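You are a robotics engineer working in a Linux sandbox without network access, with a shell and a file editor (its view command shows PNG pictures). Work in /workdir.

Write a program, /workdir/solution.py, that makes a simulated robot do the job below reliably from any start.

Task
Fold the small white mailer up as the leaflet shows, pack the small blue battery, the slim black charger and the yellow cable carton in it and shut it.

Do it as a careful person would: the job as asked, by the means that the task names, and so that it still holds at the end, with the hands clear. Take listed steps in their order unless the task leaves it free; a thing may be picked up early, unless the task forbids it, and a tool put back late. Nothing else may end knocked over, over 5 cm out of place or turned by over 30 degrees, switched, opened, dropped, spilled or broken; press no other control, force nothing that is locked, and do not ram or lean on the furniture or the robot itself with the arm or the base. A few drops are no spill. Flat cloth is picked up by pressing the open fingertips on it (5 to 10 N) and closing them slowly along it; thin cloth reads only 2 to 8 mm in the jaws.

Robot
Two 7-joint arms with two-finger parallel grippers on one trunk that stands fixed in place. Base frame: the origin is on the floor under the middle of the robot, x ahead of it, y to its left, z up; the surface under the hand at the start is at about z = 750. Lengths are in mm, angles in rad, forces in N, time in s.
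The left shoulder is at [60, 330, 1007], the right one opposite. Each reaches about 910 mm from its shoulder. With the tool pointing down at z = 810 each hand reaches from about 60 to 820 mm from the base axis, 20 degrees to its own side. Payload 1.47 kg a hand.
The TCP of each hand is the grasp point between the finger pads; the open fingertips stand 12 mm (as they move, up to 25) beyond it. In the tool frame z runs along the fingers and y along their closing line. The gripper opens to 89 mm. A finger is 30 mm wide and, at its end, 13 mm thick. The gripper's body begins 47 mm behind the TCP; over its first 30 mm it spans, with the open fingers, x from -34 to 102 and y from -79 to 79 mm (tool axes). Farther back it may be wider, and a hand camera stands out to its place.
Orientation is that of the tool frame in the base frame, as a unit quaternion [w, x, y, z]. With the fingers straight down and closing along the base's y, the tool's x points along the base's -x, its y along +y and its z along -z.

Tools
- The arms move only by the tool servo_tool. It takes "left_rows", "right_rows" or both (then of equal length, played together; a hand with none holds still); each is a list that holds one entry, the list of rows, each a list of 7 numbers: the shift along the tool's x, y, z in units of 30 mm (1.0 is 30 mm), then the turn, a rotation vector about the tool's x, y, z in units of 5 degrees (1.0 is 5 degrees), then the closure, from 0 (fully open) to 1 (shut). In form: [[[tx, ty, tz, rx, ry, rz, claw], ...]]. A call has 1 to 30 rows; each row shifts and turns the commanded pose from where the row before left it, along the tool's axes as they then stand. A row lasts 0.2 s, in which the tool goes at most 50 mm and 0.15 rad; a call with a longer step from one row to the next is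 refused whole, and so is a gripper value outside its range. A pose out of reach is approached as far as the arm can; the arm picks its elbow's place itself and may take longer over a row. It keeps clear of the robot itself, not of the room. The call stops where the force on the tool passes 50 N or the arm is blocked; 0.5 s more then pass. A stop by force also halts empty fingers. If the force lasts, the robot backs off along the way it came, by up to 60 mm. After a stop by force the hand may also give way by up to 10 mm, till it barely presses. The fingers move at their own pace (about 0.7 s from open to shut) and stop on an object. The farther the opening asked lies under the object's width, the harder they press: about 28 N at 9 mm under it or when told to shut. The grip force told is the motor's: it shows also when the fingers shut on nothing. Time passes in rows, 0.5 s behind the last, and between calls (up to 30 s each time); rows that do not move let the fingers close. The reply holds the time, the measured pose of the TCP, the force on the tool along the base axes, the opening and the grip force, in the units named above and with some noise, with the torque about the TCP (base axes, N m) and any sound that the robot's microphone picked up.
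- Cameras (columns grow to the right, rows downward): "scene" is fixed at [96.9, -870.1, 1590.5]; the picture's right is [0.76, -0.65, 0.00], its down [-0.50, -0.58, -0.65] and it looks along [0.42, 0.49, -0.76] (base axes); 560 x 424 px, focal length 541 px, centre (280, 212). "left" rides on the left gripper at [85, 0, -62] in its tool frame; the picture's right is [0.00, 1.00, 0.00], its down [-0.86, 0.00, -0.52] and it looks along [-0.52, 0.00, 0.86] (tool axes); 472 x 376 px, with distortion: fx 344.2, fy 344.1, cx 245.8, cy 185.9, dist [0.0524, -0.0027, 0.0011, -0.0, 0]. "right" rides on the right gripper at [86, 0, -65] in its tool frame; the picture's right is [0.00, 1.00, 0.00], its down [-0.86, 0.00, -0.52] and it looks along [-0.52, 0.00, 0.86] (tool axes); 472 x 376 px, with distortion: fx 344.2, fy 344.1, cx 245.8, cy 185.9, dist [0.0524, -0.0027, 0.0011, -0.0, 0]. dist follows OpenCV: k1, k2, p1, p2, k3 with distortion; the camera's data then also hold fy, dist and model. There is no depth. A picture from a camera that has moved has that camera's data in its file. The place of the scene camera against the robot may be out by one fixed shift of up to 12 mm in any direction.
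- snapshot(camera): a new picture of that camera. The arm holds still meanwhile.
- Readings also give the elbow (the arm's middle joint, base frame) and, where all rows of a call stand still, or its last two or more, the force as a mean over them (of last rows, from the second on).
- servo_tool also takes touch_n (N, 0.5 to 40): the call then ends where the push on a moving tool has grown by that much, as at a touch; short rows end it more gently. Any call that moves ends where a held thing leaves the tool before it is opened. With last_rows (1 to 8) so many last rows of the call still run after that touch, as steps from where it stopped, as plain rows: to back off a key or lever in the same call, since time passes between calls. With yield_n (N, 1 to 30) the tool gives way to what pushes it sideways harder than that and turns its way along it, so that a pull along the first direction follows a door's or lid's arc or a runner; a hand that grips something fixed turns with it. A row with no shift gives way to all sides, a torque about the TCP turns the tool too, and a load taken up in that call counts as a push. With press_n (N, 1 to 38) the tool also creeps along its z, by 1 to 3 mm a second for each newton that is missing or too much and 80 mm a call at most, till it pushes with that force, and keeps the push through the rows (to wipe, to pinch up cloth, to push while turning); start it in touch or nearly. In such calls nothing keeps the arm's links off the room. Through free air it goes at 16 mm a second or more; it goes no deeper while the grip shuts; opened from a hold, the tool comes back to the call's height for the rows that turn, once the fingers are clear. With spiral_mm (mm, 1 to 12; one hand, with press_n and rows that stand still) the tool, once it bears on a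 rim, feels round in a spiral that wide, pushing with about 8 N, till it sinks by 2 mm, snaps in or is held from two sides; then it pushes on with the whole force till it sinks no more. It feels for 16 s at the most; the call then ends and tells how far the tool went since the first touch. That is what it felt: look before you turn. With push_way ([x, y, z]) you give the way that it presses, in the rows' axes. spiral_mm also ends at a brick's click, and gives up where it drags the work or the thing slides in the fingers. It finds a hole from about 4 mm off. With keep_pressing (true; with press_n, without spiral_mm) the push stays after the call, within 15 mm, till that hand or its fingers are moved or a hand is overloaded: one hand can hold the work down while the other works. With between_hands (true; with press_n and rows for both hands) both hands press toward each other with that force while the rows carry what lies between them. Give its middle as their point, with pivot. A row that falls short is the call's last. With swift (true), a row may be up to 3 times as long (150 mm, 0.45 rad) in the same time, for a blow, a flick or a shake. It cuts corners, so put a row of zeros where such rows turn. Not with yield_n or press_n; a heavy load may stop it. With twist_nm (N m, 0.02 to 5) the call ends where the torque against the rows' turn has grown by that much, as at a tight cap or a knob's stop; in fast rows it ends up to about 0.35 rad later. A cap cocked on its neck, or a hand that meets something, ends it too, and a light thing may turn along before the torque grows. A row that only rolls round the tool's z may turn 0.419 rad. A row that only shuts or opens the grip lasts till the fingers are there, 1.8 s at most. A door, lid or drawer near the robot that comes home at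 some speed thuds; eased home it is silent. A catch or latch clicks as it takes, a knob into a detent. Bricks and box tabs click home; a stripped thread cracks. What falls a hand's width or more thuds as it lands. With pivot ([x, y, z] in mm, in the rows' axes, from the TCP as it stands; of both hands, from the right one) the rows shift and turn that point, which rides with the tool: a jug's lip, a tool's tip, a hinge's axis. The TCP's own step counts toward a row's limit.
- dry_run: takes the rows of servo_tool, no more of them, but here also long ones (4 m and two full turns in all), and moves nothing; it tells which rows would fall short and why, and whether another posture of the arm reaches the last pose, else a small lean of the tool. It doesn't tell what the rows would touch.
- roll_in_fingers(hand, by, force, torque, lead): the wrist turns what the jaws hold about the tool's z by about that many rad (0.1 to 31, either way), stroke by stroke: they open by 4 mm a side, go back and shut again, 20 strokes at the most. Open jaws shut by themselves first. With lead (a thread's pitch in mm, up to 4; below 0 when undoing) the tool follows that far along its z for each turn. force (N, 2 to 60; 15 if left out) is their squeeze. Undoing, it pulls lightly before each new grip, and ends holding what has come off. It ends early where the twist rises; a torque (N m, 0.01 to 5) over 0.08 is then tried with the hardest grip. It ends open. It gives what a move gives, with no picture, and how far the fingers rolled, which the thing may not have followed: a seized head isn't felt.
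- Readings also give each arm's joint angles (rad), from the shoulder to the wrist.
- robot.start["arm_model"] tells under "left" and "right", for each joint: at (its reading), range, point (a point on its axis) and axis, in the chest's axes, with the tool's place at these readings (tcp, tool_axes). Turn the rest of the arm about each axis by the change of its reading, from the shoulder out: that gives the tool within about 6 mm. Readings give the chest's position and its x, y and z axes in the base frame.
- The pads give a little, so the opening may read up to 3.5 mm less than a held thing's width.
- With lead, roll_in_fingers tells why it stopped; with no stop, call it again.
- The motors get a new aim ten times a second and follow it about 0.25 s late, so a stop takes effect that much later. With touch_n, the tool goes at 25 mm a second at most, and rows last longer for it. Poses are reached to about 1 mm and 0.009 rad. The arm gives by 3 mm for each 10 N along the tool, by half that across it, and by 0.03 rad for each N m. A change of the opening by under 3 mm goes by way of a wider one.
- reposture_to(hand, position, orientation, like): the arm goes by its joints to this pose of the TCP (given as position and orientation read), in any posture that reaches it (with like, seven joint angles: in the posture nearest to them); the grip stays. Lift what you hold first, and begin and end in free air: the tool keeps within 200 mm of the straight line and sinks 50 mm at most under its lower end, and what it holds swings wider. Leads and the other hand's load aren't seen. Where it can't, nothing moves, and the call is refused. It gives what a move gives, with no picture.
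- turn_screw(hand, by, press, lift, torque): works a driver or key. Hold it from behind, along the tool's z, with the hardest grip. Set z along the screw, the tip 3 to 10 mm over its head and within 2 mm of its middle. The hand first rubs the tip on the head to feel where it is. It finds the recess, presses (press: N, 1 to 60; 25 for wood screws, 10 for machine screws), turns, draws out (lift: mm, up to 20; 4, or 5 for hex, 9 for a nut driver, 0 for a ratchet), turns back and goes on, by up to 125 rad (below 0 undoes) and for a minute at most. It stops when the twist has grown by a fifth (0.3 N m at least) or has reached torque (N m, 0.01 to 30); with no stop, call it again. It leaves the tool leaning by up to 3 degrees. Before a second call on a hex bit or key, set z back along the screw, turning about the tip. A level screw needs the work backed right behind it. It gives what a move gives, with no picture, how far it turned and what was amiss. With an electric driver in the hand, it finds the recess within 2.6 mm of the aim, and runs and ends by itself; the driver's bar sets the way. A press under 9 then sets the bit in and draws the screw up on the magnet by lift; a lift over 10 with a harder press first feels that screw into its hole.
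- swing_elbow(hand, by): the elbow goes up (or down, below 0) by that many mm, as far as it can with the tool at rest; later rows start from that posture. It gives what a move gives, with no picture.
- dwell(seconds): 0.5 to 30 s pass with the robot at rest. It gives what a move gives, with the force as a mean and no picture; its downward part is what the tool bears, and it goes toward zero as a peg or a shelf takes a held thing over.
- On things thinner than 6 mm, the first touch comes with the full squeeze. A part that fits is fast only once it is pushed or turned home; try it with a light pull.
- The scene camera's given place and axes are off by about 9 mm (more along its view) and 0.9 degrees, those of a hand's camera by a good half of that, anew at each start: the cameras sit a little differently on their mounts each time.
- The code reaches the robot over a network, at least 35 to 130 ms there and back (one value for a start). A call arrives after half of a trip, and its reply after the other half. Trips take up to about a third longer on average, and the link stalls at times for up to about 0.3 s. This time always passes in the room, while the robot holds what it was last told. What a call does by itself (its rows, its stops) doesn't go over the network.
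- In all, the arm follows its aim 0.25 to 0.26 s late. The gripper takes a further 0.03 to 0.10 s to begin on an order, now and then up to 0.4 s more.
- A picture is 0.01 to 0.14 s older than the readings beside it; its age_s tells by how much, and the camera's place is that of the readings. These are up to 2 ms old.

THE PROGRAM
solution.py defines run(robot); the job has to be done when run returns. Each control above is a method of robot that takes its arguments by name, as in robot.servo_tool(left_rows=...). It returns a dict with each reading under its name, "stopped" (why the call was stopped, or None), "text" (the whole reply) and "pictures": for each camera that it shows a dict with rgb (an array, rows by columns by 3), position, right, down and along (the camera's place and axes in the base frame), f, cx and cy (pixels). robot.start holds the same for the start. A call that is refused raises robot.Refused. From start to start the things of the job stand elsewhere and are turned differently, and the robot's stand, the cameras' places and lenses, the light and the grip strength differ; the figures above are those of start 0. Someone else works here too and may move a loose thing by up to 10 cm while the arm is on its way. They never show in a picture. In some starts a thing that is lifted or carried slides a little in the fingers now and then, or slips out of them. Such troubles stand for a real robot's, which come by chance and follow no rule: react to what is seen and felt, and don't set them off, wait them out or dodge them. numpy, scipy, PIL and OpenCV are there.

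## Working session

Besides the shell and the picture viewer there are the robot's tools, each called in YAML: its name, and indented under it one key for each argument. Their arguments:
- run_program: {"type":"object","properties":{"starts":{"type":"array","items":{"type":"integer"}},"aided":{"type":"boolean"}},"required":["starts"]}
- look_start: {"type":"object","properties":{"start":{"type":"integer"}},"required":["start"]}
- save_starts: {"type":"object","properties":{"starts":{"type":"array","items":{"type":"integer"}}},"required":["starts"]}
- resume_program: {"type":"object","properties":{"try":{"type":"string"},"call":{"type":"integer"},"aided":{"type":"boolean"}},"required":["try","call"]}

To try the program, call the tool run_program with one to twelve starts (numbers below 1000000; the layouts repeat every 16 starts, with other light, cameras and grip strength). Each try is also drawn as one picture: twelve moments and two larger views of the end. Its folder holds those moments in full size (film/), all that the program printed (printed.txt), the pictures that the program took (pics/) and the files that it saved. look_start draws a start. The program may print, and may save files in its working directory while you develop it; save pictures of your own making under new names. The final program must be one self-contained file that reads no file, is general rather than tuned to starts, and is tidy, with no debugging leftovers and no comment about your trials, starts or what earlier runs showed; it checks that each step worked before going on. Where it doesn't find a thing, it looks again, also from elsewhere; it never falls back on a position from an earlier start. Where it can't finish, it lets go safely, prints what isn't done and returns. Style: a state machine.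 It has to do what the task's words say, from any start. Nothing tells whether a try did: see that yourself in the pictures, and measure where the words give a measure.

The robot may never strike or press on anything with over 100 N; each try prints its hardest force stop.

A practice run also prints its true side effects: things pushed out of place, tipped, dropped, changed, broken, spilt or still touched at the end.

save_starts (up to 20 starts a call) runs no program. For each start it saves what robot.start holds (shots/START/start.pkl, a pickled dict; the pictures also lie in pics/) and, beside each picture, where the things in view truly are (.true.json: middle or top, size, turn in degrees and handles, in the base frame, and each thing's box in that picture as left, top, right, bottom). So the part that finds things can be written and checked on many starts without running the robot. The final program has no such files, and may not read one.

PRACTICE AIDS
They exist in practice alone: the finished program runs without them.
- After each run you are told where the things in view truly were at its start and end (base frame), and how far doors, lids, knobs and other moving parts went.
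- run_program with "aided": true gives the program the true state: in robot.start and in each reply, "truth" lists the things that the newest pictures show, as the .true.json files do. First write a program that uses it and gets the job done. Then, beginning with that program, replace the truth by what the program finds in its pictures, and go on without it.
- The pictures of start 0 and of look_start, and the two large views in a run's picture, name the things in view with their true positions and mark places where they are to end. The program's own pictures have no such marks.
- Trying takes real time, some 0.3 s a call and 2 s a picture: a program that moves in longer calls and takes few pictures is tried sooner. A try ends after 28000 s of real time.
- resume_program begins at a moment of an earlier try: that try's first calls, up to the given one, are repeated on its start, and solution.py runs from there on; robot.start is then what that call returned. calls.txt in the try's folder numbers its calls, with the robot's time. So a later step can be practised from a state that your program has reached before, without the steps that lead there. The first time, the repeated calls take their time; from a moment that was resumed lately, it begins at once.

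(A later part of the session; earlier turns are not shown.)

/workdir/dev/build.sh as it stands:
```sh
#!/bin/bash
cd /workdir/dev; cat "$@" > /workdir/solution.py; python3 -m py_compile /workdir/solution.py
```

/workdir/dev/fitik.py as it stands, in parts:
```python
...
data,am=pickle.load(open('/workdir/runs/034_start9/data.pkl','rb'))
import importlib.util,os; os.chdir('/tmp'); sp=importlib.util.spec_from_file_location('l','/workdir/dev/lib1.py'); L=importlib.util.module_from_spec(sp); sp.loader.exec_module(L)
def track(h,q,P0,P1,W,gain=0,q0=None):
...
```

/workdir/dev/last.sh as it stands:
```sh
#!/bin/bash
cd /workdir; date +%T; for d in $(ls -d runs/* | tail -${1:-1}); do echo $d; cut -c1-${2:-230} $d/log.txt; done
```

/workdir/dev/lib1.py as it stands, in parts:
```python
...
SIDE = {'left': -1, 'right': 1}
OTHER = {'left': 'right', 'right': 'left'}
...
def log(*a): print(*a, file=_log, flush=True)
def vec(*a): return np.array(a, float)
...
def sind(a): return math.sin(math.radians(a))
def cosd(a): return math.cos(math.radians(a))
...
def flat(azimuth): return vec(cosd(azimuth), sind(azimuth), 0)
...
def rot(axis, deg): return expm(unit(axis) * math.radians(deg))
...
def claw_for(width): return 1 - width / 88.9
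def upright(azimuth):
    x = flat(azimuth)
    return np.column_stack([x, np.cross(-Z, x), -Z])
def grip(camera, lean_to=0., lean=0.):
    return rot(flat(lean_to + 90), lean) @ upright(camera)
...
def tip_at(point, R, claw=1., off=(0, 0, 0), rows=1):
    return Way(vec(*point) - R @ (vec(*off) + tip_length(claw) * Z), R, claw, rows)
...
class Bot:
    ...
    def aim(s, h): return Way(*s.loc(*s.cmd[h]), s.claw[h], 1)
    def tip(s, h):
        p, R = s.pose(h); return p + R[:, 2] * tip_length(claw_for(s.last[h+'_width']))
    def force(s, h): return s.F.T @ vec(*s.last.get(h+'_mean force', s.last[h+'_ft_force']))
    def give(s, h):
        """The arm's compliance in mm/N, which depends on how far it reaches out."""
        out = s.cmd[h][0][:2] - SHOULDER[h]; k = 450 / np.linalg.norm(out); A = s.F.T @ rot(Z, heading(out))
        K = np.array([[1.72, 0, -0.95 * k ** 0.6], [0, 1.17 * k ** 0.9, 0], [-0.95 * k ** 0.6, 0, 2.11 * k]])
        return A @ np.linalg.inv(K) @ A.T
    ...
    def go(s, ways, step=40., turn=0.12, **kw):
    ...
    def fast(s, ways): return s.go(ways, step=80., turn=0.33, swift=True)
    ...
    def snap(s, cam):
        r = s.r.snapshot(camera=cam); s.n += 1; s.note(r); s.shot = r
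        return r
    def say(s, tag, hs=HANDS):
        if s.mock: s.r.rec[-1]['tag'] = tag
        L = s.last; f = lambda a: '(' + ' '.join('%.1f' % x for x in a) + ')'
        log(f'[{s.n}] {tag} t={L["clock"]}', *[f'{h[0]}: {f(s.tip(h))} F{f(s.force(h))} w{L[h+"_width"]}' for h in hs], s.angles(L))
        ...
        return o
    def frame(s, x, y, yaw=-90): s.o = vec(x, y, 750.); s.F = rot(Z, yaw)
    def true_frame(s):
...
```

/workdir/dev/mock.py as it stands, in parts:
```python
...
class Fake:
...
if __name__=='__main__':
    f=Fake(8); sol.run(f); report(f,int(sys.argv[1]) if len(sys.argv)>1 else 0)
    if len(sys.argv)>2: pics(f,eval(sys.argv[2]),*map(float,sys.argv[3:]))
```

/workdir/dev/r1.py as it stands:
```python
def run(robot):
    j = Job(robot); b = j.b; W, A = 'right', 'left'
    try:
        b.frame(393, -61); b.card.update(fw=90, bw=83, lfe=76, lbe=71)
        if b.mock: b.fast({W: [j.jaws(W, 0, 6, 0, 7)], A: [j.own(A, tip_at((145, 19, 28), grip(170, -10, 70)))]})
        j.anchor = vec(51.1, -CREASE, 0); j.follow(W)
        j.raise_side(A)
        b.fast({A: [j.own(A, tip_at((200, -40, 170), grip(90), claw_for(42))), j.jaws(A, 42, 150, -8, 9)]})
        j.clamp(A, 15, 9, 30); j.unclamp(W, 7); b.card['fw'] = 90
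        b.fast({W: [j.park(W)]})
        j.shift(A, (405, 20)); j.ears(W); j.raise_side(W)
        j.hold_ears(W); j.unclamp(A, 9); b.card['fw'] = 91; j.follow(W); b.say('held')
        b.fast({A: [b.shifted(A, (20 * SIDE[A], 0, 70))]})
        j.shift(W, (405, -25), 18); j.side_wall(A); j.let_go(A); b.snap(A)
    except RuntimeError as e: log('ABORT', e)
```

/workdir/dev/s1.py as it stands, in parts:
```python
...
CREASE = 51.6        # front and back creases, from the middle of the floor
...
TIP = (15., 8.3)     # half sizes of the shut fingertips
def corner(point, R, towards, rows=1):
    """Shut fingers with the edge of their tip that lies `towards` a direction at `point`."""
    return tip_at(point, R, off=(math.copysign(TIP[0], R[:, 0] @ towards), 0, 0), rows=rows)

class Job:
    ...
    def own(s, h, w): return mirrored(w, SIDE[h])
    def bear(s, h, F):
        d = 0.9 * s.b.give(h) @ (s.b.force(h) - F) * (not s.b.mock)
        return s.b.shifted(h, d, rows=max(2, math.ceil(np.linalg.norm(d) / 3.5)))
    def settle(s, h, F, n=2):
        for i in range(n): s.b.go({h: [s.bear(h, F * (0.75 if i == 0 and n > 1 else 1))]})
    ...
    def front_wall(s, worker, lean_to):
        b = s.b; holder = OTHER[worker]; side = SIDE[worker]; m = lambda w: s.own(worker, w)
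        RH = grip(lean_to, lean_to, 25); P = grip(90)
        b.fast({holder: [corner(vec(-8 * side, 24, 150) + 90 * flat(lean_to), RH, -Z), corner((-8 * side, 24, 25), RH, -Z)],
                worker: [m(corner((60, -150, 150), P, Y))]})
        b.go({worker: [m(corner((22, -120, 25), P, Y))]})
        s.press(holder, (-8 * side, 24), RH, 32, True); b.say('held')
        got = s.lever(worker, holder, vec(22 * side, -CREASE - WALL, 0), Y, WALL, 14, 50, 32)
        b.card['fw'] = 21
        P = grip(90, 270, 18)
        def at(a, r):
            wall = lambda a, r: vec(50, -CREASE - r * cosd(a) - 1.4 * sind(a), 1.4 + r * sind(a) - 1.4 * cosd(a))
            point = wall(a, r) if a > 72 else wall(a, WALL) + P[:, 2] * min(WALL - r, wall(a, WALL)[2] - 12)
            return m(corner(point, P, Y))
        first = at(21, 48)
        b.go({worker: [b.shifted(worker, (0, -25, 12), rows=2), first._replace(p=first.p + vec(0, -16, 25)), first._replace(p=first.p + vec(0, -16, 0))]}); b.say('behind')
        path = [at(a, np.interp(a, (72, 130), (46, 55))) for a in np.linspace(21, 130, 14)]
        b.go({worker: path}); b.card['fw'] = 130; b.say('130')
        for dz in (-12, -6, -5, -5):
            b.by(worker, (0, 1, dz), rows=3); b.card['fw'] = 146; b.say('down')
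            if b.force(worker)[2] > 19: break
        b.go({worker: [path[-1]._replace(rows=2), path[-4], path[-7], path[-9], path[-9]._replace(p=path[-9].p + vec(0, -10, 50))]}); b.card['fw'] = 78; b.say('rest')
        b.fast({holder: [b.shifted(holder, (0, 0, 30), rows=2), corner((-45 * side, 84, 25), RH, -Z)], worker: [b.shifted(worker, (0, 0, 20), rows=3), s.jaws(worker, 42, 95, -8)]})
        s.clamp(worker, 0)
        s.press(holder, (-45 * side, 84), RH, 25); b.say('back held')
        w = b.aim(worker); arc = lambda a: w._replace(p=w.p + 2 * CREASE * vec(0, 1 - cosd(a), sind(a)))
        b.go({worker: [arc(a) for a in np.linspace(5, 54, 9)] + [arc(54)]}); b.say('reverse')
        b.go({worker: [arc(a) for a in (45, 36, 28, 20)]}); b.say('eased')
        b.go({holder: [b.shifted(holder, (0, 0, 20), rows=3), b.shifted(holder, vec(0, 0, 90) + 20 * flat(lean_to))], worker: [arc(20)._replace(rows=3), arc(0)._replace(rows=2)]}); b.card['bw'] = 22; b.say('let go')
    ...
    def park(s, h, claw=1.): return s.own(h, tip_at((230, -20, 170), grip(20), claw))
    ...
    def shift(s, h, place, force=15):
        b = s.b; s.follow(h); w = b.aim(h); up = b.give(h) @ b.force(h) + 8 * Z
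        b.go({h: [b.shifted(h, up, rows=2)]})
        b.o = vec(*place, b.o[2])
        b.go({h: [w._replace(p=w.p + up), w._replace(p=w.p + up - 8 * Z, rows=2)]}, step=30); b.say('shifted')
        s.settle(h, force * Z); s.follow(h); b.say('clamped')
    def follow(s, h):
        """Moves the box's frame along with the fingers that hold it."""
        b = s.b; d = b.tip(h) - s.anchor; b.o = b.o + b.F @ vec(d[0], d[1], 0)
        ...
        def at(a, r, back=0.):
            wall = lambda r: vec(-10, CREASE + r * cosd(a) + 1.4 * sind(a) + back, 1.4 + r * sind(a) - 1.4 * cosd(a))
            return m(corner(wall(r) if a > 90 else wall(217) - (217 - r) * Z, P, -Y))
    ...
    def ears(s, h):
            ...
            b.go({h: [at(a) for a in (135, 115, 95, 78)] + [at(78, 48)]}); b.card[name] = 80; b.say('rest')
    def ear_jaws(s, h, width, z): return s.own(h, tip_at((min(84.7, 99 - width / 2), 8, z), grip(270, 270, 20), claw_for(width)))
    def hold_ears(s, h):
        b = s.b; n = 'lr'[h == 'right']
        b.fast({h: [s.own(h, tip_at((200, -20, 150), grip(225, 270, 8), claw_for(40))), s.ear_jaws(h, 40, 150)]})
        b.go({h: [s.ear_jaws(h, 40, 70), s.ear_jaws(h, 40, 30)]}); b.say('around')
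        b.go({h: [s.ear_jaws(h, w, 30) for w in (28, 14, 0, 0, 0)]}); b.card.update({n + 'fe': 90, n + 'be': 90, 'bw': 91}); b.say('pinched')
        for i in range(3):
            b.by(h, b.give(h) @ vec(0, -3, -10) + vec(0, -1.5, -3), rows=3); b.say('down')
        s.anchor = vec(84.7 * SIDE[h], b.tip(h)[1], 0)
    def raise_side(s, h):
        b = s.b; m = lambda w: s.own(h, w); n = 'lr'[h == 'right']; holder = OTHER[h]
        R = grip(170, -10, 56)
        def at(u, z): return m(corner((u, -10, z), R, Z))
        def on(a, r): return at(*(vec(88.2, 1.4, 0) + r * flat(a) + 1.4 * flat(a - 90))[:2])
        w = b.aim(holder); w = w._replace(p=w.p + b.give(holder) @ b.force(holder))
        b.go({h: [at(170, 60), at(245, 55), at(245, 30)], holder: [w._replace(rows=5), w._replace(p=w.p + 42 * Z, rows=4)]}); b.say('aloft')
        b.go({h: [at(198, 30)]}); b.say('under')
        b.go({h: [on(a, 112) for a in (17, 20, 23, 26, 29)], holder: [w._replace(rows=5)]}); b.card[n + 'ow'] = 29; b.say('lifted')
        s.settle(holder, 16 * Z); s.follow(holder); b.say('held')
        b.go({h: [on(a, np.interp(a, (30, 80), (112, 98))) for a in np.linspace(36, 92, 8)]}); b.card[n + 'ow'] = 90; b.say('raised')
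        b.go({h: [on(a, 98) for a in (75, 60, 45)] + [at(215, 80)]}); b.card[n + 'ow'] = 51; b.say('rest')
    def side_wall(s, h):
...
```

```bash
cd /workdir; dev/last.sh 1 220
```

```text
11:54:52
runs/047_start8
[1] aloft t=126.1 l: (-253.7 -10.2 19.1) F(0.4 0.1 -0.3) w0.0 r: (51.9 -51.5 50.3) F(-0.1 0.2 -0.7) w2.8 fw=67 rfe=-11 bw=82 rbe=-16 lfe=76 l=1 M=[ 2. -5. 24.] y-90 t23
[2] under t=127.1 l: (-206.8 -13.9 18.4) F(-3.7 0.3 0.6) w0.0 r: (53.5 -52.0 49.7) F(4.3 -1.0 0.7) w2.8 liw=-7 fw=84 rfe=-11 low=-6 bw=77 rbe=-16 lfe=76 lbe=71 M=[ 3. -1. 38.] y-90 t6
[3] lifted t=128.8 l: (-195.1 -12.3 40.1) F(0.5 -0.2 -0.1) w0.0 r: (49.4 -50.0 9.6) F(0.4 0.7 0.1) w2.8 fw=88 rfe=-11 bw=75 lfe=76 rbe=-16 lbe=71 M=[-1.  1.  3.] y-90 t1
[5] held t=130.8 l: (-195.1 -11.8 40.2) F(0.9 0.3 -0.9) w0.0 r: (51.1 -51.6 7.7) F(0.5 -3.7 23.7) w2.8 fw=89 rfe=-11 bw=75 lfe=76 rbe=-16 lbe=71 llw=1 M=[1. 0. 2.] y-90 t0
[6] raised t=133.1 l: (-92.5 -10.6 84.5) F(-0.2 0.8 0.5) w0.0 r: (51.2 -51.5 7.7) F(-0.8 -2.2 21.8) w2.8 fw=89 rfe=-11 lfe=76 lbe=71 llw=1 bw=75 rbe=-16 M=[1. 0. 2.] y-90 t0
[7] rest t=134.7 l: (-222.7 -14.1 66.6) F(-0.6 -0.3 0.9) w0.0 r: (51.2 -51.5 7.6) F(-0.7 -2.9 20.8) w2.8 fw=89 rfe=-11 bw=75 rbe=-16 lfe=76 M=[1. 0. 2.] y-90 t0
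[9] pinched t=140.5 l: (-50.1 -51.4 33.2) F(-2.6 -2.3 1.6) w2.7 r: (51.2 -51.3 7.4) F(-0.2 -1.1 18.9) w2.8 lfe=76 fw=90 rfe=-11 lbe=71 bw=75 rbe=-16 llw=1 M=[1. 0. 2.] y-90 t0
[10] clamped t=141.9 l: (-50.1 -51.6 33.0) F(-3.0 -3.5 23.3) w2.7 r: (51.1 -51.5 7.4) F(0.4 -1.4 18.4) w2.8 lfe=76 fw=90 rfe=-11 lbe=71 bw=75 rbe=-16 llw=1 M=[ 1. -0.  2.] y-90 t0
[11] released t=144.6 l: (-49.9 -51.3 32.8) F(-5.8 -3.4 25.6) w2.7 r: (51.5 -59.0 89.8) F(0.9 -0.0 0.1) w41.9 lfe=76 fw=90 rfe=-11 lbe=71 bw=75 llw=1 rbe=-16 M=[ 1. -0.  2.] y-90 t0
   swing right [  46. -372. 1302.]
[15] shifted t=149.6 l: (-53.4 -51.6 37.5) F(-0.1 -0.4 0.3) w2.7 r: (310.8 -33.6 172.0) F(0.2 -0.9 -0.5) w0.0 lfe=76 fw=88 lbe=71 bw=76 llw=1 rfe=-11 rbe=-15 tf=1 M=[-2.  0.  4.] y-90 t2
[17] clamped t=151.8 l: (-50.1 -51.6 32.7) F(-4.2 -3.6 26.2) w2.7 r: (316.0 -33.0 172.1) F(0.2 0.3 0.1) w0.0 lfe=76 fw=90 lbe=71 bw=76 llw=1 rfe=-11 rbe=-15 tf=1 M=[ 1. -0.  2.] y-90 t0
   swing right [ -28. -404. 1287.]
   swing right [ -49. -381. 1281.]
   swing right [ -43. -395. 1280.]
   swing right [   4. -386. 1291.]
[26] behind t=162.9 l: (-49.8 -51.6 32.4) F(-1.6 -2.1 21.0) w2.7 r: (118.6 -91.3 25.4) F(0.3 1.0 -0.3) w0.0 lfe=76 rfe=-11 fw=90 lbe=71 bw=76 llw=1 rbe=-15 M=[ 1. -0.  2.] y-90 t0
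[27] ear 48 t=164.7 l: (-49.7 -51.2 32.0) F(-3.2 -3.4 24.8) w2.9 r: (114.1 -34.4 25.9) F(1.9 -0.8 1.1) w0.0 rfe=51 lfe=76 fw=90 lbe=71 rbe=-15 bw=76 llw=1 M=[1. 1. 2.] y-90 t0
[28] ear 96 t=166.3 l: (-49.7 -51.2 32.0) F(-2.2 -3.4 23.8) w2.9 r: (89.1 -15.9 24.7) F(1.2 0.3 0.3) w0.0 rfe=100 lfe=76 fw=90 rbe=-15 lbe=71 bw=76 llw=1 M=[1. 1. 2.] y-90 t0
[29] ear 152 t=167.9 l: (-49.7 -51.2 32.0) F(-2.9 -4.6 26.0) w2.9 r: (60.0 -26.7 24.0) F(0.4 2.0 -0.3) w0.0 rfe=160 lfe=76 fw=90 rbe=-15 lbe=71 bw=76 llw=1 M=[1. 1. 2.] y-90 t0
[30] rest t=169.7 l: (-49.6 -51.2 31.9) F(-2.9 -2.7 25.1) w2.9 r: (146.0 -22.0 26.5) F(0.1 -0.2 -0.8) w0.0 lfe=76 fw=90 rfe=81 lbe=71 rbe=-15 bw=76 llw=1 M=[1. 1. 2.] y-90 t0
[32] behind t=171.7 l: (-49.5 -51.1 31.9) F(-3.1 -2.4 23.2) w2.9 r: (115.2 90.0 29.4) F(1.1 1.6 -0.9) w0.0 rbe=-12 lfe=76 fw=90 lbe=71 rfe=81 bw=77 llw=1 M=[1. 1. 2.] y-90 t0
[33] ear 48 t=173.3 l: (-49.5 -51.2 31.8) F(-2.1 -3.9 24.6) w2.7 r: (115.0 37.0 28.5) F(0.9 0.4 0.1) w0.0 rbe=46 lfe=76 fw=90 rfe=81 lbe=71 bw=93 llw=1 M=[1. 1. 2.] y-90 t1
[34] ear 96 t=174.9 l: (-49.5 -51.2 31.8) F(-1.1 -1.7 21.5) w2.7 r: (90.3 20.7 27.1) F(0.2 -0.1 0.1) w0.0 rbe=95 lfe=76 rfe=81 fw=90 lbe=71 bw=93 llw=1 M=[1. 1. 2.] y-90 t0
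[35] ear 152 t=176.6 l: (-49.5 -51.2 31.7) F(-2.2 -1.7 21.5) w2.7 r: (64.3 26.9 28.3) F(1.5 -0.8 0.6) w0.0 rbe=139 lfe=76 rfe=85 fw=90 bw=80 lbe=71 llw=1 M=[1. 1. 2.] y-90 t0
[36] rest t=178.4 l: (-49.5 -51.2 31.7) F(-2.0 -2.6 22.3) w2.7 r: (149.1 24.5 27.2) F(-0.5 -0.3 -0.4) w0.0 lfe=76 fw=90 rbe=71 rfe=81 lbe=71 bw=77 llw=1 M=[1. 1. 2.] y-90 t0
[37] aloft t=180.9 l: (-51.8 -52.8 79.5) F(-0.1 -0.2 -1.1) w2.7 r: (252.5 -9.7 19.2) F(0.2 0.8 -0.1) w0.0 lfe=76 fw=63 lbe=71 bw=77 rfe=81 llw=1 M=[-1. -7. 26.] y-90 t27
[38] under t=181.9 l: (-53.1 -53.2 78.9) F(-3.6 -1.1 0.4) w3.0 r: (208.0 -10.9 16.0) F(3.9 0.8 1.1) w0.0 riw=-7 lfe=76 fw=84 rwt=-7 lbe=71 row=-5 bw=74 rfe=81 rbe=70 llw=1 M=[-4. -2. 41.] y-90 t6
[39] lifted t=183.5 l: (-49.7 -51.4 37.8) F(0.0 0.1 0.6) w2.7 r: (195.4 -12.9 41.9) F(-0.6 -0.8 -0.7) w0.0 lfe=76 fw=89 lbe=71 row=2 bw=74 rfe=81 rbe=70 llw=1 M=[ 0. -0.  5.] y-90 t2
[41] held t=185.5 l: (-50.1 -51.6 32.1) F(-2.8 -3.6 24.9) w3.0 r: (195.5 -13.2 43.1) F(-0.1 -1.3 -1.1) w0.0 lfe=76 fw=90 lbe=71 row=1 bw=74 rfe=81 rbe=70 llw=1 M=[0. 0. 2.] y-90 t0
[42] raised t=187.7 l: (-50.1 -51.3 32.0) F(-1.9 -4.8 24.3) w3.0 r: (94.1 -13.1 86.7) F(0.2 0.4 -0.2) w0.0 lfe=76 fw=90 rfe=81 rbe=70 lbe=71 row=1 bw=74 llw=1 M=[1. 0. 2.] y-90 t0
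[43] rest t=189.4 l: (-50.0 -51.4 32.0) F(-0.6 -2.4 21.4) w2.8 r: (224.4 -12.3 66.7) F(-0.6 -0.2 0.0) w0.0 lfe=76 fw=90 lbe=71 bw=74 rfe=81 row=1 llw=1 rbe=70 M=[1. 0. 2.] y-90 t0
[45] around t=193.0 l: (-50.9 -47.8 31.6) F(-0.9 1.5 20.7) w3.2 r: (81.2 8.0 39.8) F(4.3 -7.6 14.5) w41.6 rfe=81 lfe=76 rbe=62 fw=89 lbe=71 bw=93 llw=1 M=[-3.  6.  1.] y-88 t0
[46] pinched t=195.0 l: (-50.9 -47.8 31.1) F(-3.5 -0.4 23.0) w4.1 r: (84.3 6.7 41.0) F(6.5 -11.2 21.8) w3.0 rfe=86 lfe=76 rbe=82 fw=88 lbe=71 bw=92 M=[-4.  8.  1.] y-86 t0
[47] down t=196.2 l: (-51.0 -47.6 31.1) F(-2.3 0.4 21.3) w4.1 r: (84.0 6.9 40.7) F(8.0 -4.0 35.4) w3.2 rfe=87 lfe=76 rbe=83 fw=88 lbe=71 bw=92 M=[-4.  8.  1.] y-86 t0
   ODD 48 ['stopped in row 3 (right hand): the force on the tool passed its limit at 51 N (the readings are from after the stop); the commanded pose is now the measured one'] 
ABORT stopped
```

```bash
cd /workdir
python3 - <<'E'
s=open('dev/s1.py').read()
s=s.replace("""b.give(holder) @ b.force(holder))
        b.go({h: [at(170, 60), at(245, 55), at(245, 30)], holder: [w._replace(rows=5), w._replace(p=w.p + 42 * Z, rows=4)]}); b.say('aloft')""","""b.give(holder) @ b.force(holder)); foot = vec(88 * SIDE[holder], 0, -2); T = rot(Y, 10 * SIDE[holder])
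        b.go({h: [at(170, 60), at(245, 55), at(245, 30)], holder: [w._replace(rows=4), w._replace(p=foot + T @ (w.p - foot) + Z, R=T @ w.R, rows=4)]}); b.say('tilted')""")
s=s.replace("b.card[n + 'ow'] = 51; b.say('rest')","b.card[n + 'ow'] = 51; b.say('rest'); b.expect(n + 'ow', 35, 70)")
s=s.replace("b.say('around')","b.say('around'); assert b.force(h)[2] < 8")
s=s.replace("b.say('down')\n        s.anchor","b.say('down')\n            if b.force(h)[2] > 30: break\n        s.anchor")
open('dev/s1.py','w').write(s)
l=open('dev/lib1.py').read()
l=l.replace("    def frame(s, x, y","""    def expect(s, name, lo, hi):
        for t in s.last.get('truth', []):
            if 'now' in t and ''.join(w[0] for w in t['name'][19:].split()) == name and not lo <= t['now'] <= hi: raise RuntimeError(f'{name} is {t["now"]}')
    def frame(s, x, y""")
open('dev/lib1.py','w').write(l)
E
sed -i 's/except RuntimeError as e/except (RuntimeError, AssertionError) as e/' dev/r1.py; dev/build.sh lib1.py s1.py r1.py; python3 dev/mock.py 2 | cut -c1-150 | sed -n '1,4p;29,33p'
```

```text
2 tilted t6  lj7=-163   
3 under t7  lj7=-161    l:liw/pad2
4 lifted t8  lj7=-160    l:liw/back-8 l:liw/pad-6
5  t9    
30 rest t53  rj7=-166    l:liw/cam-4
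31 tilted t55  rj7=-163    l:liw/cam-12 l:liw/arm-0
32 under t56  rj7=-161    r:riw/pad2
33 lifted t58  rj7=-160    l:liw/cam-12 r:riw/back-7 r:riw/pad-6 l:liw/arm-1
34  t58     l:liw/cam-4
```

resume_program:
  try: "045_start8"
  call: 81
  aided: true

```text
start 8: the program ran to its end; ended at 192 s after 41 calls; force stops 0; side effects: spares mailer front is still touched; picture: runs/048_start8/film.png
truly, at the start (base frame, mm): small white mailer middle [484.0, 35.0, 751.0], turned -89.0 degrees; small blue battery middle [651.0, 280.0, 759.0], turned -34.0 degrees; small white mailer inside top [488.0, 35.0, 753.0], turned -89.0 degrees; slim black charger middle [575.0, -246.0, 758.0], turned 107.0 degrees; yellow cable carton middle [587.0, -321.0, 758.0], turned -111.0 degrees; small white mailer left front ear middle [401.0, 141.0, 751.0], turned to -0.0 degrees (shut 90.0, open 0.0); small white mailer left outer wall middle [482.0, 155.0, 751.0], turned to -0.0 degrees (shut 90.0, open 0.0); small white mailer left wall top middle [482.0, 190.0, 751.0], turned to -0.0 degrees (shut 90.0, open 0.0); small white mailer left inner wall middle [481.0, 224.0, 751.0], turned to 0.0 degrees (shut 90.0, open 0.0); small white mailer front wall middle [401.0, 34.0, 751.0], turned to 0.0 degrees (shut 90.0, open 0.0); small white mailer left back ear middle [564.0, 143.0, 751.0], turned to 0.0 degrees (shut 90.0, open 0.0); small white mailer right inner wall middle [486.0, -154.0, 751.0], turned to 0.0 degrees (shut 90.0, open 0.0); small white mailer right wall top middle [485.0, -120.0, 751.0], turned to -0.0 degrees (shut 90.0, open 0.0); small white mailer back wall middle [567.0, 36.0, 751.0], turned to -0.0 degrees (shut 90.0,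 open 0.0); small white mailer right front ear middle [403.0, -74.0, 751.0], turned to -0.0 degrees (shut 90.0, open 0.0); small white mailer right outer wall middle [485.0, -85.0, 751.0], turned to -0.0 degrees (shut 90.0, open 0.0)
truly, at the end (base frame, mm): small white mailer middle [402.0, 24.0, 752.0], turned -90.0 degrees; small white mailer inside top [406.0, 24.0, 753.0], turned -90.0 degrees; slim black charger middle [575.0, -246.0, 758.0], turned 107.0 degrees; yellow cable carton middle [587.0, -321.0, 758.0], turned -111.0 degrees; small white mailer left front ear middle [372.0, 113.0, 782.0], turned to 80.2 degrees (shut 90.0, open 0.0); small white mailer front wall middle [350.0, 24.0, 783.0], turned to 89.6 degrees (shut 90.0, open 0.0); small white mailer right inner wall middle [403.0, -155.0, 781.0], turned to -1.4 degrees (shut 90.0, open 0.0); small white mailer left outer wall middle [401.0, 142.0, 764.0], turned to 22.5 degrees (shut 90.0, open 0.0); small white mailer left back ear middle [439.0, 117.0, 786.0], turned to 70.7 degrees (shut 90.0, open 0.0); small white mailer left wall top middle [401.0, 174.0, 777.0], turned to 7.3 degrees (shut 90.0, open 0.0); small white mailer right wall top middle [403.0, -129.0, 759.0], turned to 38.1 degrees (shut 90.0, open 0.0); small white mailer back wall middle [461.0, 25.0, 782.0], turned to 76.3 degrees (shut 90.0, open 0.0); small white mailer left inner wall middle [401.0, 203.0, 795.0], turned to 1.2 degrees (shut 90.0, open 0.0); small white mailer right outer wall middle [402.0, -95.0, 754.0], turned to 4.5 degrees (shut 90.0, open 0.0); small white mailer left lid wing middle [478.0, 125.0, 861.0], turned to 1.1 degrees (shut 90.0, open 0.0); small white mailer right front ear middle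 [372.0, -66.0, 782.0], turned to 75.6 degrees (shut 90.0, open 0.0)
truly, parts that move: small white mailer left front ear turns from 90 (shut) to 0 (open) degrees: -0 at the start, -0 to 89.2 on the way, 80.2 at the end; small white mailer left outer wall turns from 90 (shut) to 0 (open) degrees: -0 at the start, -0 to 87.3 on the way, 22.5 at the end; small white mailer left wall top turns from 90 (shut) to 0 (open) degrees: -0 at the start, -0 to 7.3 on the way, 7.3 at the end; small white mailer left inner wall turns from 90 (shut) to 0 (open) degrees: 0 at the start, 0 to 7.2 on the way, 1.2 at the end; small white mailer front wall turns from 90 (shut) to 0 (open) degrees: 0 at the start, 0 to 90 on the way, 89.6 at the end; small white mailer left back ear turns from 90 (shut) to 0 (open) degrees: 0 at the start, 0 to 88.6 on the way, 70.7 at the end; small white mailer right inner wall turns from 90 (shut) to 0 (open) degrees: 0 at the start, -1.4 to 10.3 on the way, -1.4 at the end; small white mailer right wall top turns from 90 (shut) to 0 (open) degrees: -0 at the start, -0 to 105.6 on the way, 38.1 at the end
```

```bash
cd /workdir; dev/last.sh 1 220 | grep -v "ear \|swing"
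```

```text
11:59:57
runs/048_start8
[1] tilted t=126.6 l: (-253.9 -10.1 19.4) F(0.4 0.2 -0.3) w0.0 r: (55.5 -50.5 16.0) F(0.0 0.4 0.0) w2.8 fw=90 rfe=-11 row=7 rwt=1 bw=82 rbe=-16 lfe=76 riw=1 l=1 M=[ 5.  1. 18.] y-90 t9
[2] under t=127.6 l: (-205.3 -14.0 17.4) F(0.1 -0.3 0.4) w0.0 r: (55.4 -50.4 16.1) F(0.2 -0.3 0.1) w2.8 fw=90 rfe=-11 row=7 rwt=1 bw=82 rbe=-16 lfe=76 riw=1 l=1 M=[ 5.  1. 19.] y-90 t9
[3] lifted t=129.4 l: (-195.6 -10.4 40.3) F(0.2 0.3 -0.4) w0.0 r: (50.4 -51.0 10.5) F(0.3 0.1 0.2) w2.8 liw=6 fw=88 rfe=-11 row=1 low=21 rwt=1 bw=82 rbe=-16 lfe=76 lbe=71 riw=1 M=[-0.  0.  3.] y-90 t2
[5] held t=131.4 l: (-196.3 -10.7 40.4) F(0.3 0.2 -1.5) w0.0 r: (51.1 -51.6 7.9) F(-1.6 -1.8 18.5) w2.8 liw=7 fw=89 rfe=-11 row=1 low=21 rwt=1 bw=82 rbe=-16 lfe=77 lbe=71 riw=1 M=[1. 0. 2.] y-90 t0
[6] raised t=133.8 l: (-92.8 -9.7 83.9) F(-1.1 0.4 0.5) w0.0 r: (51.2 -51.5 7.6) F(-2.8 0.1 15.6) w2.8 liw=5 fw=89 rfe=-11 low=87 lfe=89 lbe=89 row=1 llw=1 rwt=1 bw=75 rbe=-16 riw=1 M=[1. 0. 2.] y-90 t0
[7] rest t=135.4 l: (-222.7 -13.9 67.0) F(0.5 0.1 0.4) w0.0 r: (51.3 -51.5 7.2) F(-1.6 -0.2 15.7) w2.8 fw=89 rfe=-11 liw=1 row=1 rwt=1 bw=75 rbe=-16 lfe=84 low=40 riw=1 l=1 M=[1. 0. 2.] y-90 t0
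[9] pinched t=141.3 l: (-50.8 -51.4 33.4) F(-1.8 -2.5 1.5) w2.8 r: (51.8 -51.4 7.1) F(-2.3 1.7 11.9) w3.5 lfe=84 fw=90 rfe=-11 low=36 row=1 lbe=71 rwt=1 liw=1 bw=75 rbe=-16 riw=1 llw=1 M=[2. 0. 1.] y-90 t0
[10] clamped t=142.8 l: (-50.8 -51.6 33.2) F(-5.2 -3.6 24.7) w2.8 r: (51.9 -51.8 7.2) F(-1.3 1.4 11.9) w3.5 lfe=84 fw=90 rfe=-11 low=36 row=1 lbe=71 rwt=1 liw=1 bw=75 rbe=-16 riw=1 llw=1 M=[ 2. -0.  2.] y-90 t0
[11] released t=145.6 l: (-50.5 -51.3 33.1) F(-5.2 -2.9 23.9) w2.8 r: (51.9 -60.9 89.3) F(1.0 -0.5 -0.2) w41.8 lfe=84 fw=90 low=36 rfe=-11 lbe=71 liw=1 bw=75 row=1 llw=1 l=1 rbe=-16 M=[ 2. -0.  2.] y-90 t0
[15] shifted t=151.6 l: (-52.4 -53.0 38.9) F(-0.9 -0.2 0.6) w2.8 r: (310.7 -32.8 171.0) F(-0.3 -0.7 -0.9) w0.1 lfe=78 fw=87 low=28 lbe=71 bw=75 liw=1 llw=1 l=1 rfe=-11 row=1 rbe=-14 tf=1 M=[-0. -2.  5.] y-90 t3
[17] clamped t=153.6 l: (-50.8 -51.6 32.9) F(-2.0 -2.6 13.1) w2.9 r: (316.4 -28.4 171.0) F(0.7 0.6 1.7) w0.1 lfe=77 fw=89 low=18 lbe=71 bw=76 liw=1 llw=1 l=1 rfe=-11 rbe=-14 tf=1 M=[2. 0. 1.] y-90 t0
[24] behind t=163.6 l: (-51.6 -52.7 32.3) F(-6.0 -6.1 22.1) w2.9 r: (120.1 -92.8 25.6) F(-0.1 0.4 -0.2) w0.1 lfe=79 rfe=-11 fw=90 low=20 lbe=71 rwt=1 riw=1 bw=76 liw=1 llw=1 rbe=-14 M=[ 1. -1.  1.] y-90 t0
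[28] rest t=170.5 l: (-51.5 -52.9 31.5) F(0.1 0.7 2.4) w2.5 r: (147.2 -18.6 24.2) F(0.1 -0.2 -0.8) w0.1 rwt=1 riw=1 lfe=80 fw=90 rfe=76 low=21 lbe=71 rbe=-14 bw=77 liw=1 llw=1 M=[ 1. -2.  2.] y-90 t0
[30] behind t=173.2 l: (-51.5 -52.8 31.4) F(-2.0 -1.1 3.5) w2.5 r: (115.8 88.8 28.9) F(-0.1 -0.2 0.3) w0.1 rbe=-14 lfe=80 fw=90 low=22 rwt=1 lbe=71 riw=1 rfe=76 bw=77 liw=1 llw=1 M=[ 1. -2.  2.] y-90 t0
[34] rest t=179.8 l: (-51.3 -52.9 31.5) F(0.2 0.1 2.7) w2.8 r: (146.7 24.6 28.3) F(0.1 -1.1 -0.5) w0.1 rwt=1 riw=1 lfe=80 fw=90 rbe=71 low=23 rfe=76 lbe=71 bw=76 liw=1 llw=1 M=[ 1. -2.  1.] y-90 t0
[35] tilted t=182.1 l: (-57.2 -52.2 39.8) F(-0.7 0.8 1.1) w2.8 r: (251.5 -10.2 18.0) F(0.1 0.1 0.3) w0.1 lfe=79 fw=88 low=27 riw=1 lbe=71 rwt=1 bw=76 liw=1 llw=1 rfe=76 M=[-1. -1. 18.] y-90 t10
[36] under t=183.9 l: (-57.0 -52.7 39.7) F(0.2 -0.4 2.2) w2.8 r: (205.9 -8.7 19.0) F(-0.4 0.1 0.4) w0.1 riw=1 lfe=79 fw=88 rwt=1 low=26 lbe=71 bw=76 liw=1 rfe=76 llw=1 M=[-1. -1. 18.] y-90 t10
[37] lifted t=185.6 l: (-50.2 -51.9 32.9) F(-1.3 -1.4 2.2) w2.8 r: (197.1 -11.7 43.0) F(1.6 0.4 -1.1) w0.1 riw=10 lfe=80 fw=88 rwt=12 low=26 lbe=71 row=20 bw=76 rfe=76 liw=1 rbe=71 llw=1 M=[2. 0. 2.] y-90 t1
[39] held t=187.7 l: (-50.8 -51.6 31.5) F(-6.4 -9.9 28.5) w2.8 r: (196.9 -11.4 43.2) F(0.6 -0.1 -1.4) w0.1 riw=10 lfe=80 fw=89 rwt=12 low=25 lbe=71 row=20 bw=76 rfe=77 liw=1 rbe=71 llw=1 M=[0. 1. 1.] y-90 t0
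[40] raised t=190.0 l: (-50.2 -50.6 31.1) F(-3.1 -5.5 22.7) w3.1 r: (95.4 -14.7 84.9) F(0.6 -1.1 -0.7) w0.1 lfe=80 riw=9 fw=90 rfe=76 rwt=106 rbe=71 row=15 low=22 lbe=71 bw=76 liw=1 llw=1 M=[1. 2. 1.] y-90 t0
[41] rest t=191.6 l: (-50.2 -50.5 30.9) F(-2.3 -1.9 20.8) w3.1 r: (224.0 -11.9 66.9) F(0.0 0.3 0.0) w0.1 lfe=80 fw=90 riw=-1 low=22 lbe=71 rwt=38 bw=76 liw=1 row=4 llw=1 rfe=76 rbe=71 M=[1. 2. 2.] y-90 t0
ABORT row is 4.5
```

```bash
cd /workdir
python3 - <<'E'
s=open('dev/s1.py').read()
i=s.index("    def ear_jaws(s, h")
s=s[:i]+'''    def turned(s, h, point, R, rows=3):
        """The hand's pose without its load, turned about a point."""
        b = s.b; w = b.aim(h); p = w.p + b.give(h) @ b.force(h)
        return w._replace(p=point + R @ (p - point), R=R @ w.R, rows=rows)
    def ear_jaws(s, h, width, z): return s.own(h, tip_at((min(84.7, 99 - width / 2), 5, z), grip(270, 270, 18), claw_for(width)))
    def hold_ears(s, h):
        b = s.b; n = 'lr'[h == 'right']
        b.fast({h: [s.own(h, tip_at((200, -20, 150), grip(225, 270, 8), claw_for(40))), s.ear_jaws(h, 40, 150)]})
        b.go({h: [s.ear_jaws(h, 44, 75)._replace(p=s.ear_jaws(h, 44, 75).p + 7 * SIDE[h] * X), s.ear_jaws(h, 44, 28)._replace(p=s.ear_jaws(h, 44, 28).p + 7 * SIDE[h] * X)]}); b.say('around'); assert b.force(h)[2] < 8
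        b.go({h: [s.ear_jaws(h, w, 28) for w in (28, 14, 0, 0, 0)]}); b.card.update({n + 'fe': 90, n + 'be': 90}); b.say('pinched')
        s.anchor = vec(84.7 * SIDE[h], b.tip(h)[1], 0)
    def stand_walls(s, h):
        b = s.b
        for i in range(6):
            b.go({h: [s.bear(h, (20 if i == 0 else 38) * Z)]}); b.say('down'); b.card.update(fw=91, bw=91)
            if b.force(h)[2] > 34 or b.tip(h)[2] < 12: break
        s.settle(h, 20 * Z, 1); s.follow(h); b.say('eased')
    def raise_side(s, h, tilt):
        b = s.b; m = lambda w: s.own(h, w); n = 'lr'[h == 'right']; holder = OTHER[h]
        R = grip(170, -10, 56)
        def at(u, z): return m(corner((u, -10, z), R, Z))
        def on(a, r): return at(*(vec(88.2, 1.4, 0) + r * flat(a) + 1.4 * flat(a - 90))[:2])
        down = s.turned(holder, Z, np.eye(3), 4); up = s.turned(holder, vec(88 * SIDE[holder], 0, -2), rot(Y, 10 * tilt * SIDE[holder]), 4)
        b.go({h: [at(170, 60), at(245, 55), at(245, 30)], holder: [down, up._replace(p=up.p + (1 if tilt else 42) * Z)]}); b.say('aloft')
        b.go({h: [at(198, 30)]}); b.say('under')
        b.go({h: [on(a, 112) for a in (17, 20, 23, 26, 29)], holder: [down._replace(rows=5)]}); b.card[n + 'ow'] = 29; b.say('lifted')
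        s.settle(holder, 14 * Z, 1); s.follow(holder); b.say('held')
        b.go({h: [on(a, np.interp(a, (30, 80), (112, 98))) for a in np.linspace(36, 94, 8)]}); b.card[n + 'ow'] = 90; b.say('raised')
        b.go({h: [on(a, 98) for a in (75, 60, 45)] + [at(205, 55), at(235, 70)]}); b.card[n + 'ow'] = 40; b.say('rest'); b.expect(n + 'ow', 30, 70)
    def side_wall(s, h, stand):
        b = s.b; m = lambda w: s.own(h, w); n = 'lr'[h == 'right']
        def posture(lean): return rot(X, 8) @ grip(270, 0, lean)
        def at(u, z): return m(tip_at((u, -2, z), posture(10)))
        def on(crease, a, r):
            """Shut fingers against a panel that stands at angle a, at r from its crease."""
            return at(*(vec(*crease, 0) + r * flat(a) + (1.4 + TIP[1] * abs(sind(a + 10))) * flat(a - 90))[:2])
        def jaws(z, width, u=89.8, lean=10):
            """Open fingers, with the outer pad's edge at u, z."""
            return m(tip_at((u - width / 2 * cosd(lean), -2, z + width / 2 * sind(lean)), posture(lean), claw_for(width)))
        KNEE = (88.2, 64.5)
        b.fast({h: [m(tip_at((235, -10, 125), grip(225, 0, 10))), at(235, 110), at(235, 42)]}); b.say('behind')
        b.go({h: [at(210, 52), at(185, 70), at(155, 86), at(128, 95), at(108, 96), on(KNEE, 92, 31)]}); b.card[n + 'ow'] = 90; b.say('raised'); b.expect(n + 'ow', 80, 100)
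        if stand: s.stand_walls(OTHER[h])
        b.go({h: [on(KNEE, a, 31) for a in np.linspace(102, 140, 4)]}); b.card[n + 'wt'] = 50; b.say('bent')
        b.go({h: [on(KNEE, a, 31) for a in np.linspace(152, 176, 3)]}); b.card[n + 'wt'] = 90; b.say('bent')
        b.go({h: [at(52, 72), at(46, 73)]}); b.card[n + 'wt'] = 82; b.say('eased')
        b.go({h: [jaws(73.5 - w * sind(10), w, 46 + w) for w in (8, 18, 30, 42, 50, 50)]}); b.say('opened')
        for part, T in ((((60, 47, 92), (56, 44), (50, 43)), 195), (((44, 41), (38, 38)), 215), (((32, 35), (27, 32)), 230)):
            b.go({h: [jaws(*a)._replace(rows=2) for a in part]}); b.card.update({n + 'wt': min(100, T - 90), n + 'iw': max(0, T - 190)}); b.say('over')
        for ws in ((26, 20, 20), (15, 11, 11), (6, .1, .1, .1)):
            b.go({h: [jaws(25, w, min(89.8, 84.8 + w / 2), np.interp(w, (10, 32), (0, 10))) for w in ws]}); b.card[n + 'iw'] = 90; b.card[n + 'wt'] = 90; b.say('squeezed')
    def let_go(s, h, width=34, side=0):
        b = s.b; w = b.aim(h); tip = b.tip(h); at = lambda width, up: tip_at(tip + side * max(0, width - 26) / 2 - up * w.R[:, 2], w.R, claw_for(width))
        b.go({h: [at(0, 1)._replace(rows=2), at(14, 1), at(26, 1), at(width, 1), at(width, 1)]}); b.say('opened')
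        b.go({h: [at(width, 50), at(width, 110)]}); b.say('clear')
'''
open('dev/s1.py','w').write(s)
E
cat > dev/r1.py <<'E'
def run(robot):
    j = Job(robot); b = j.b; W, A = 'right', 'left'
    try:
        b.frame(393, -61); b.card.update(fw=90, bw=83, lfe=76, lbe=71)
        if b.mock: b.fast({W: [j.jaws(W, 0, 6, 0, 7)], A: [j.own(A, tip_at((145, 19, 28), grip(170, -10, 70)))]})
        j.anchor = vec(51.1, -CREASE, 0); j.follow(W)
        b.go({W: [j.turned(W, vec(0, -CREASE, 1.4), rot(X, 7))]}); b.card.update(fw=83, bw=75); j.anchor[1] -= 0.8
        j.raise_side(A, 1); j.hold_ears(A); j.let_go(W)
        b.fast({W: [j.park(W)]})
        j.shift(A, (405, 30), 12); j.ears(W); j.raise_side(W, 0)
        j.side_wall(W, True); j.let_go(W, 34, -X); b.snap(W)
    except (RuntimeError, AssertionError) as e: log('ABORT', e)
E
dev/build.sh lib1.py s1.py r1.py; python3 dev/mock.py 2 | cut -c1-150 | grep -v ear
```

```text
2  t5     rj56=4,11
3 aloft t7  lj7=-163    rj56=50,8
4 under t8  lj7=-161    l:liw/pad2
5 lifted t10  lj7=-160    rj56=4,11 l:liw/back-8 l:liw/pad-6
6 held t11     rj56=4,11
7 raised t13  lj7=-153    l:liw/pad-4 l:liw/back1
8 rest t15  lj7=-156   
9  t16  REACH62  EY425
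10  t17 hh31   
11 around t19 hh17    l:low/pad-1 l:low/back3 l:lbe/pad4
12 pinched t20 hh18    l:lbe/pad-4 l:lfe/back-1 l:lfe/pad-1 l:lbe/back2 l:low/pad4
13 opened t22 hh18    rj56=4,11 r:table/pad2 r:base/pad4
15  t25    
16  t26    
17 shifted t28    
18  t29    
19 clamped t30    
20  t32    
21  t36  rj7=-158   
22 behind t36  rj7=-157   
26 rest t43  rj7=-152   
27  t44  rj7=-160   
28 behind t45  rj7=-159   
32 rest t51  rj7=-166   
33 aloft t54  rj7=-163   
34 under t55  rj7=-161    r:riw/pad2
35 lifted t56  rj7=-160    r:riw/back-7 r:riw/pad-6
36 held t57    
37 raised t59  rj7=-153    r:riw/pad-4 r:riw/back2
38 rest t61  rj7=-156   
39 behind t63  rj7=-176   
40 raised t65 hh49 rj7=-171    r:riw/back-8 r:riw/pad-4 r:riw/heel-2 r:riw/link2
41 down t66 hh49    r:riw/back-4 r:riw/heel-2 r:riw/pad-1 r:riw/link2
42 down t67 hh49   
43 down t68 hh49   
44 down t69 hh49   
45 down t70 hh49   
46 down t71 hh49   
47 eased t72 hh49   
48 bent t74 hh29 rj7=-149    r:riw/back-1 r:riw/pad-1
49 bent t75 hh7 rj7=-145    r:riw/pad-0
50 eased t76 hh10 rj7=-144    r:riw/pad-1
51 opened t78 hh10 rj7=-147    r:rwt/pad-2 r:riw/pad-1 r:row/pad-1
52 over t79 hh6 rj7=-147    r:rfe/pad-3 r:riw/pad-0 r:row/pad-0 r:rbe/pad0 r:rwt/pad1 r:row/back1
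53 over t81 hh7 rj7=-148    r:rfe/pad-5 r:rbe/pad-5 r:rfe/back-2 r:riw/pad-1 r:row/pad-0 r:rbe/back-0
54 over t82 hh10 rj7=-149    r:rbe/pad-5 r:rfe/pad-4 r:rfe/back-4 r:riw/pad-3 r:rbe/back-3 r:row/pad-1
55 squeezed t83 hh10 rj7=-142    r:rbe/pad-4 r:rfe/pad-4 r:rfe/back-4 r:rbe/back-2 r:riw/pad-2 r:row/pad0
56 squeezed t85 hh10    r:rbe/pad-5 r:rfe/pad-5 r:rfe/back-4 r:rbe/back-2 r:row/pad0 r:row/back0
57 squeezed t86 hh10    r:rfe/back-7 r:rfe/pad-5 r:rbe/pad-5 r:riw/back-5 r:riw/pad-5 r:row/back-5
58 opened t88 hh6    r:riw/back-5 r:riw/pad-5 r:row/back-5 r:row/pad-5 r:rwt/back-5 r:rwt/pad-5
```

```bash
cd /workdir; python3 - <<'E'
s=open('dev/s1.py').read()
s=s.replace("def at(u, z): return m(tip_at((u, -2, z), posture(10)))","def at(u, z): return m(tip_at((u, -2, z), posture(np.interp(u, (100, 200), (10, 2)))))")
s=s.replace("grip(225, 0, 10))), at(235, 110), at(235, 42)","grip(225, 0, 5))), at(230, 110), at(230, 42)")
s=s.replace("[s.own(h, tip_at((200, -20, 150), grip(225, 270, 8), claw_for(40))), s.ear_jaws(h, 40, 150)]","[s.own(h, tip_at((225, -20, 130), grip(200, 0, 10), claw_for(40))), s.own(h, tip_at((150, -10, 150), grip(250, 270, 5), claw_for(40))), s.ear_jaws(h, 40, 130)]")
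s=s.replace("grip(270, 270, 18)","grip(270, 270, 20)")
open('dev/s1.py','w').write(s)
m=open('dev/mock.py').read()
m=m.replace("    f=Fake(8); sol.run(f); report","    f=Fake(8); sol.run(f)\n    for k in eval(os.environ.get('Q','[]')): [print(k,{h:np.degrees(q).round().astype(int).tolist() for h,(q,e) in info.items()}) for P,info in f.rec[k-1]['seq']]\n    report")
open('dev/mock.py','w').write(m)
E
dev/build.sh lib1.py s1.py r1.py; Q='[9,10]' python3 dev/mock.py 8 | cut -c1-150 | grep -v "ear\|down" | sed -n '1,22p;38,50p'
```

```text
9 {'left': [14, -36, -52, 181, 85, 51, -128]}
9 {'left': [21, -28, -7, 162, 29, 39, -104]}
9 {'left': [20, -21, 2, 150, 14, 48, -97]}
9 {'left': [23, -19, 5, 147, 9, 48, -105]}
9 {'left': [26, -16, 7, 143, 4, 48, -113]}
9 {'left': [29, -13, 9, 139, -1, 50, -122]}
9 {'left': [30, -10, 13, 140, -9, 41, -120]}
9 {'left': [30, -6, 18, 139, -23, 35, -115]}
10 {'left': [29, -3, 18, 141, -27, 31, -111]}
10 {'left': [28, 1, 18, 142, -34, 27, -105]}
10 {'left': [28, 5, 17, 142, -40, 24, -100]}
10 {'left': [28, 9, 16, 141, -48, 22, -93]}
8 rest t15  lj7=-156   
9  t17 hh27 REACH83 LIM{'l4'} 
10 around t18 hh15    l:low/pad-1 l:low/back3 l:lbe/pad4
11 pinched t20 hh16    l:lbe/pad-4 l:lfe/back-1 l:lfe/pad-1 l:lbe/back2 l:low/pad3
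12 opened t22 hh16    rj56=4,11 r:table/pad2 r:base/pad4
14  t24    
15  t25    
16 shifted t27     lj56=-48,13
17  t28     lj56=-48,13
18 clamped t29     lj56=-48,13
46 eased t72 hh50    lj56=-48,13
47 bent t73 hh30 rj7=-150    r:riw/back-1 r:riw/pad-1
48 bent t74 hh10 rj7=-145    r:riw/pad-0
49 eased t75 hh12 rj7=-144    r:riw/pad-1
50 opened t77 hh13 rj7=-147    r:rwt/pad-2 r:riw/pad-1 r:row/pad-1
51 over t79 hh7 rj7=-147    r:rfe/pad-3 r:riw/pad-0 r:row/pad-0 r:rbe/pad0 r:rwt/pad1 r:row/back1
52 over t80 hh7 rj7=-148    r:rfe/pad-5 r:rbe/pad-5 r:rfe/back-2 r:riw/pad-1 r:row/pad-0 r:rbe/back-0
53 over t82 hh10 rj7=-149    r:rbe/pad-5 r:rfe/pad-4 r:rfe/back-4 r:riw/pad-3 r:rbe/back-3 r:row/pad-1
54 squeezed t83 hh10 rj7=-142    r:rbe/pad-4 r:rfe/pad-4 r:rfe/back-4 r:rbe/back-2 r:riw/pad-2 r:row/pad0
55 squeezed t84 hh10    r:rbe/pad-5 r:rfe/pad-5 r:rfe/back-4 r:rbe/back-2 r:row/pad0 r:row/back0
56 squeezed t85 hh10    r:rfe/back-7 r:rfe/pad-5 r:rbe/pad-5 r:riw/back-5 r:riw/pad-5 r:row/back-5
57 opened t87 hh6    r:riw/back-5 r:riw/pad-5 r:row/back-5 r:row/pad-5 r:rwt/back-5 r:rwt/pad-5
```

```bash
cd /workdir; sed -i 's/+ \[at(205, 55), at(235, 70)\]/+ [at(205, 55), at(222, 70), at(222, 115)]/' dev/s1.py; dev/build.sh lib1.py s1.py r1.py; Q='[8,9]' python3 dev/mock.py 8 | cut -c1-150 | grep -v "ear\|down" | sed -n '1,22p'
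```

```text
8 {'left': [80, -8, -60, 156, 96, 40, -147]}
8 {'left': [78, -6, -63, 157, 93, 44, -149]}
8 {'left': [77, 0, -67, 157, 93, 52, -152]}
8 {'left': [74, 4, -70, 157, 91, 57, -154]}
8 {'left': [71, 10, -71, 157, 89, 63, -156]}
8 {'left': [73, -2, -77, 157, 80, 55, -152]}
9 {'left': [70, -24, -74, 160, 63, 38, -139]}
9 {'left': [61, -27, -65, 161, 58, 38, -132]}
8  t15  lj7=-156   
9 rest t16    EY450
10  t18 hh27   EY424
11 around t19 hh15    l:low/pad-1 l:low/back3 l:lbe/pad4
12 pinched t21 hh16    l:lbe/pad-4 l:lfe/back-1 l:lfe/pad-1 l:lbe/back2 l:low/pad3
13 opened t23 hh16    rj56=4,11 r:table/pad2 r:base/pad4
15  t25    
16  t26    
17 shifted t28     lj56=-48,13
18  t29     lj56=-48,13
19 clamped t30     lj56=-48,13
20  t33    
21  t36  rj7=-158   
22 behind t37  rj7=-157   
```

```bash
cd /workdir; sed -i 's/+ \[at(205, 55), at(222, 70), at(222, 115)\]/+ [at(205, 55), m(tip_at((225, -10, 70), grip(175, -10, 40)))]/' dev/s1.py; dev/build.sh lib1.py s1.py r1.py; python3 dev/mock.py 8 | cut -c1-150 | sed -n '1,5p'
```

```text
8  t15  lj7=-156 REACH3  
9 rest t17  lj7=-142   
10  t19 hh27   
11 around t20 hh15    l:low/pad-1 l:low/back3 l:lbe/pad4
12 pinched t22 hh16    l:lbe/pad-4 l:lfe/back-1 l:lfe/pad-1 l:lbe/back2 l:low/pad3
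```

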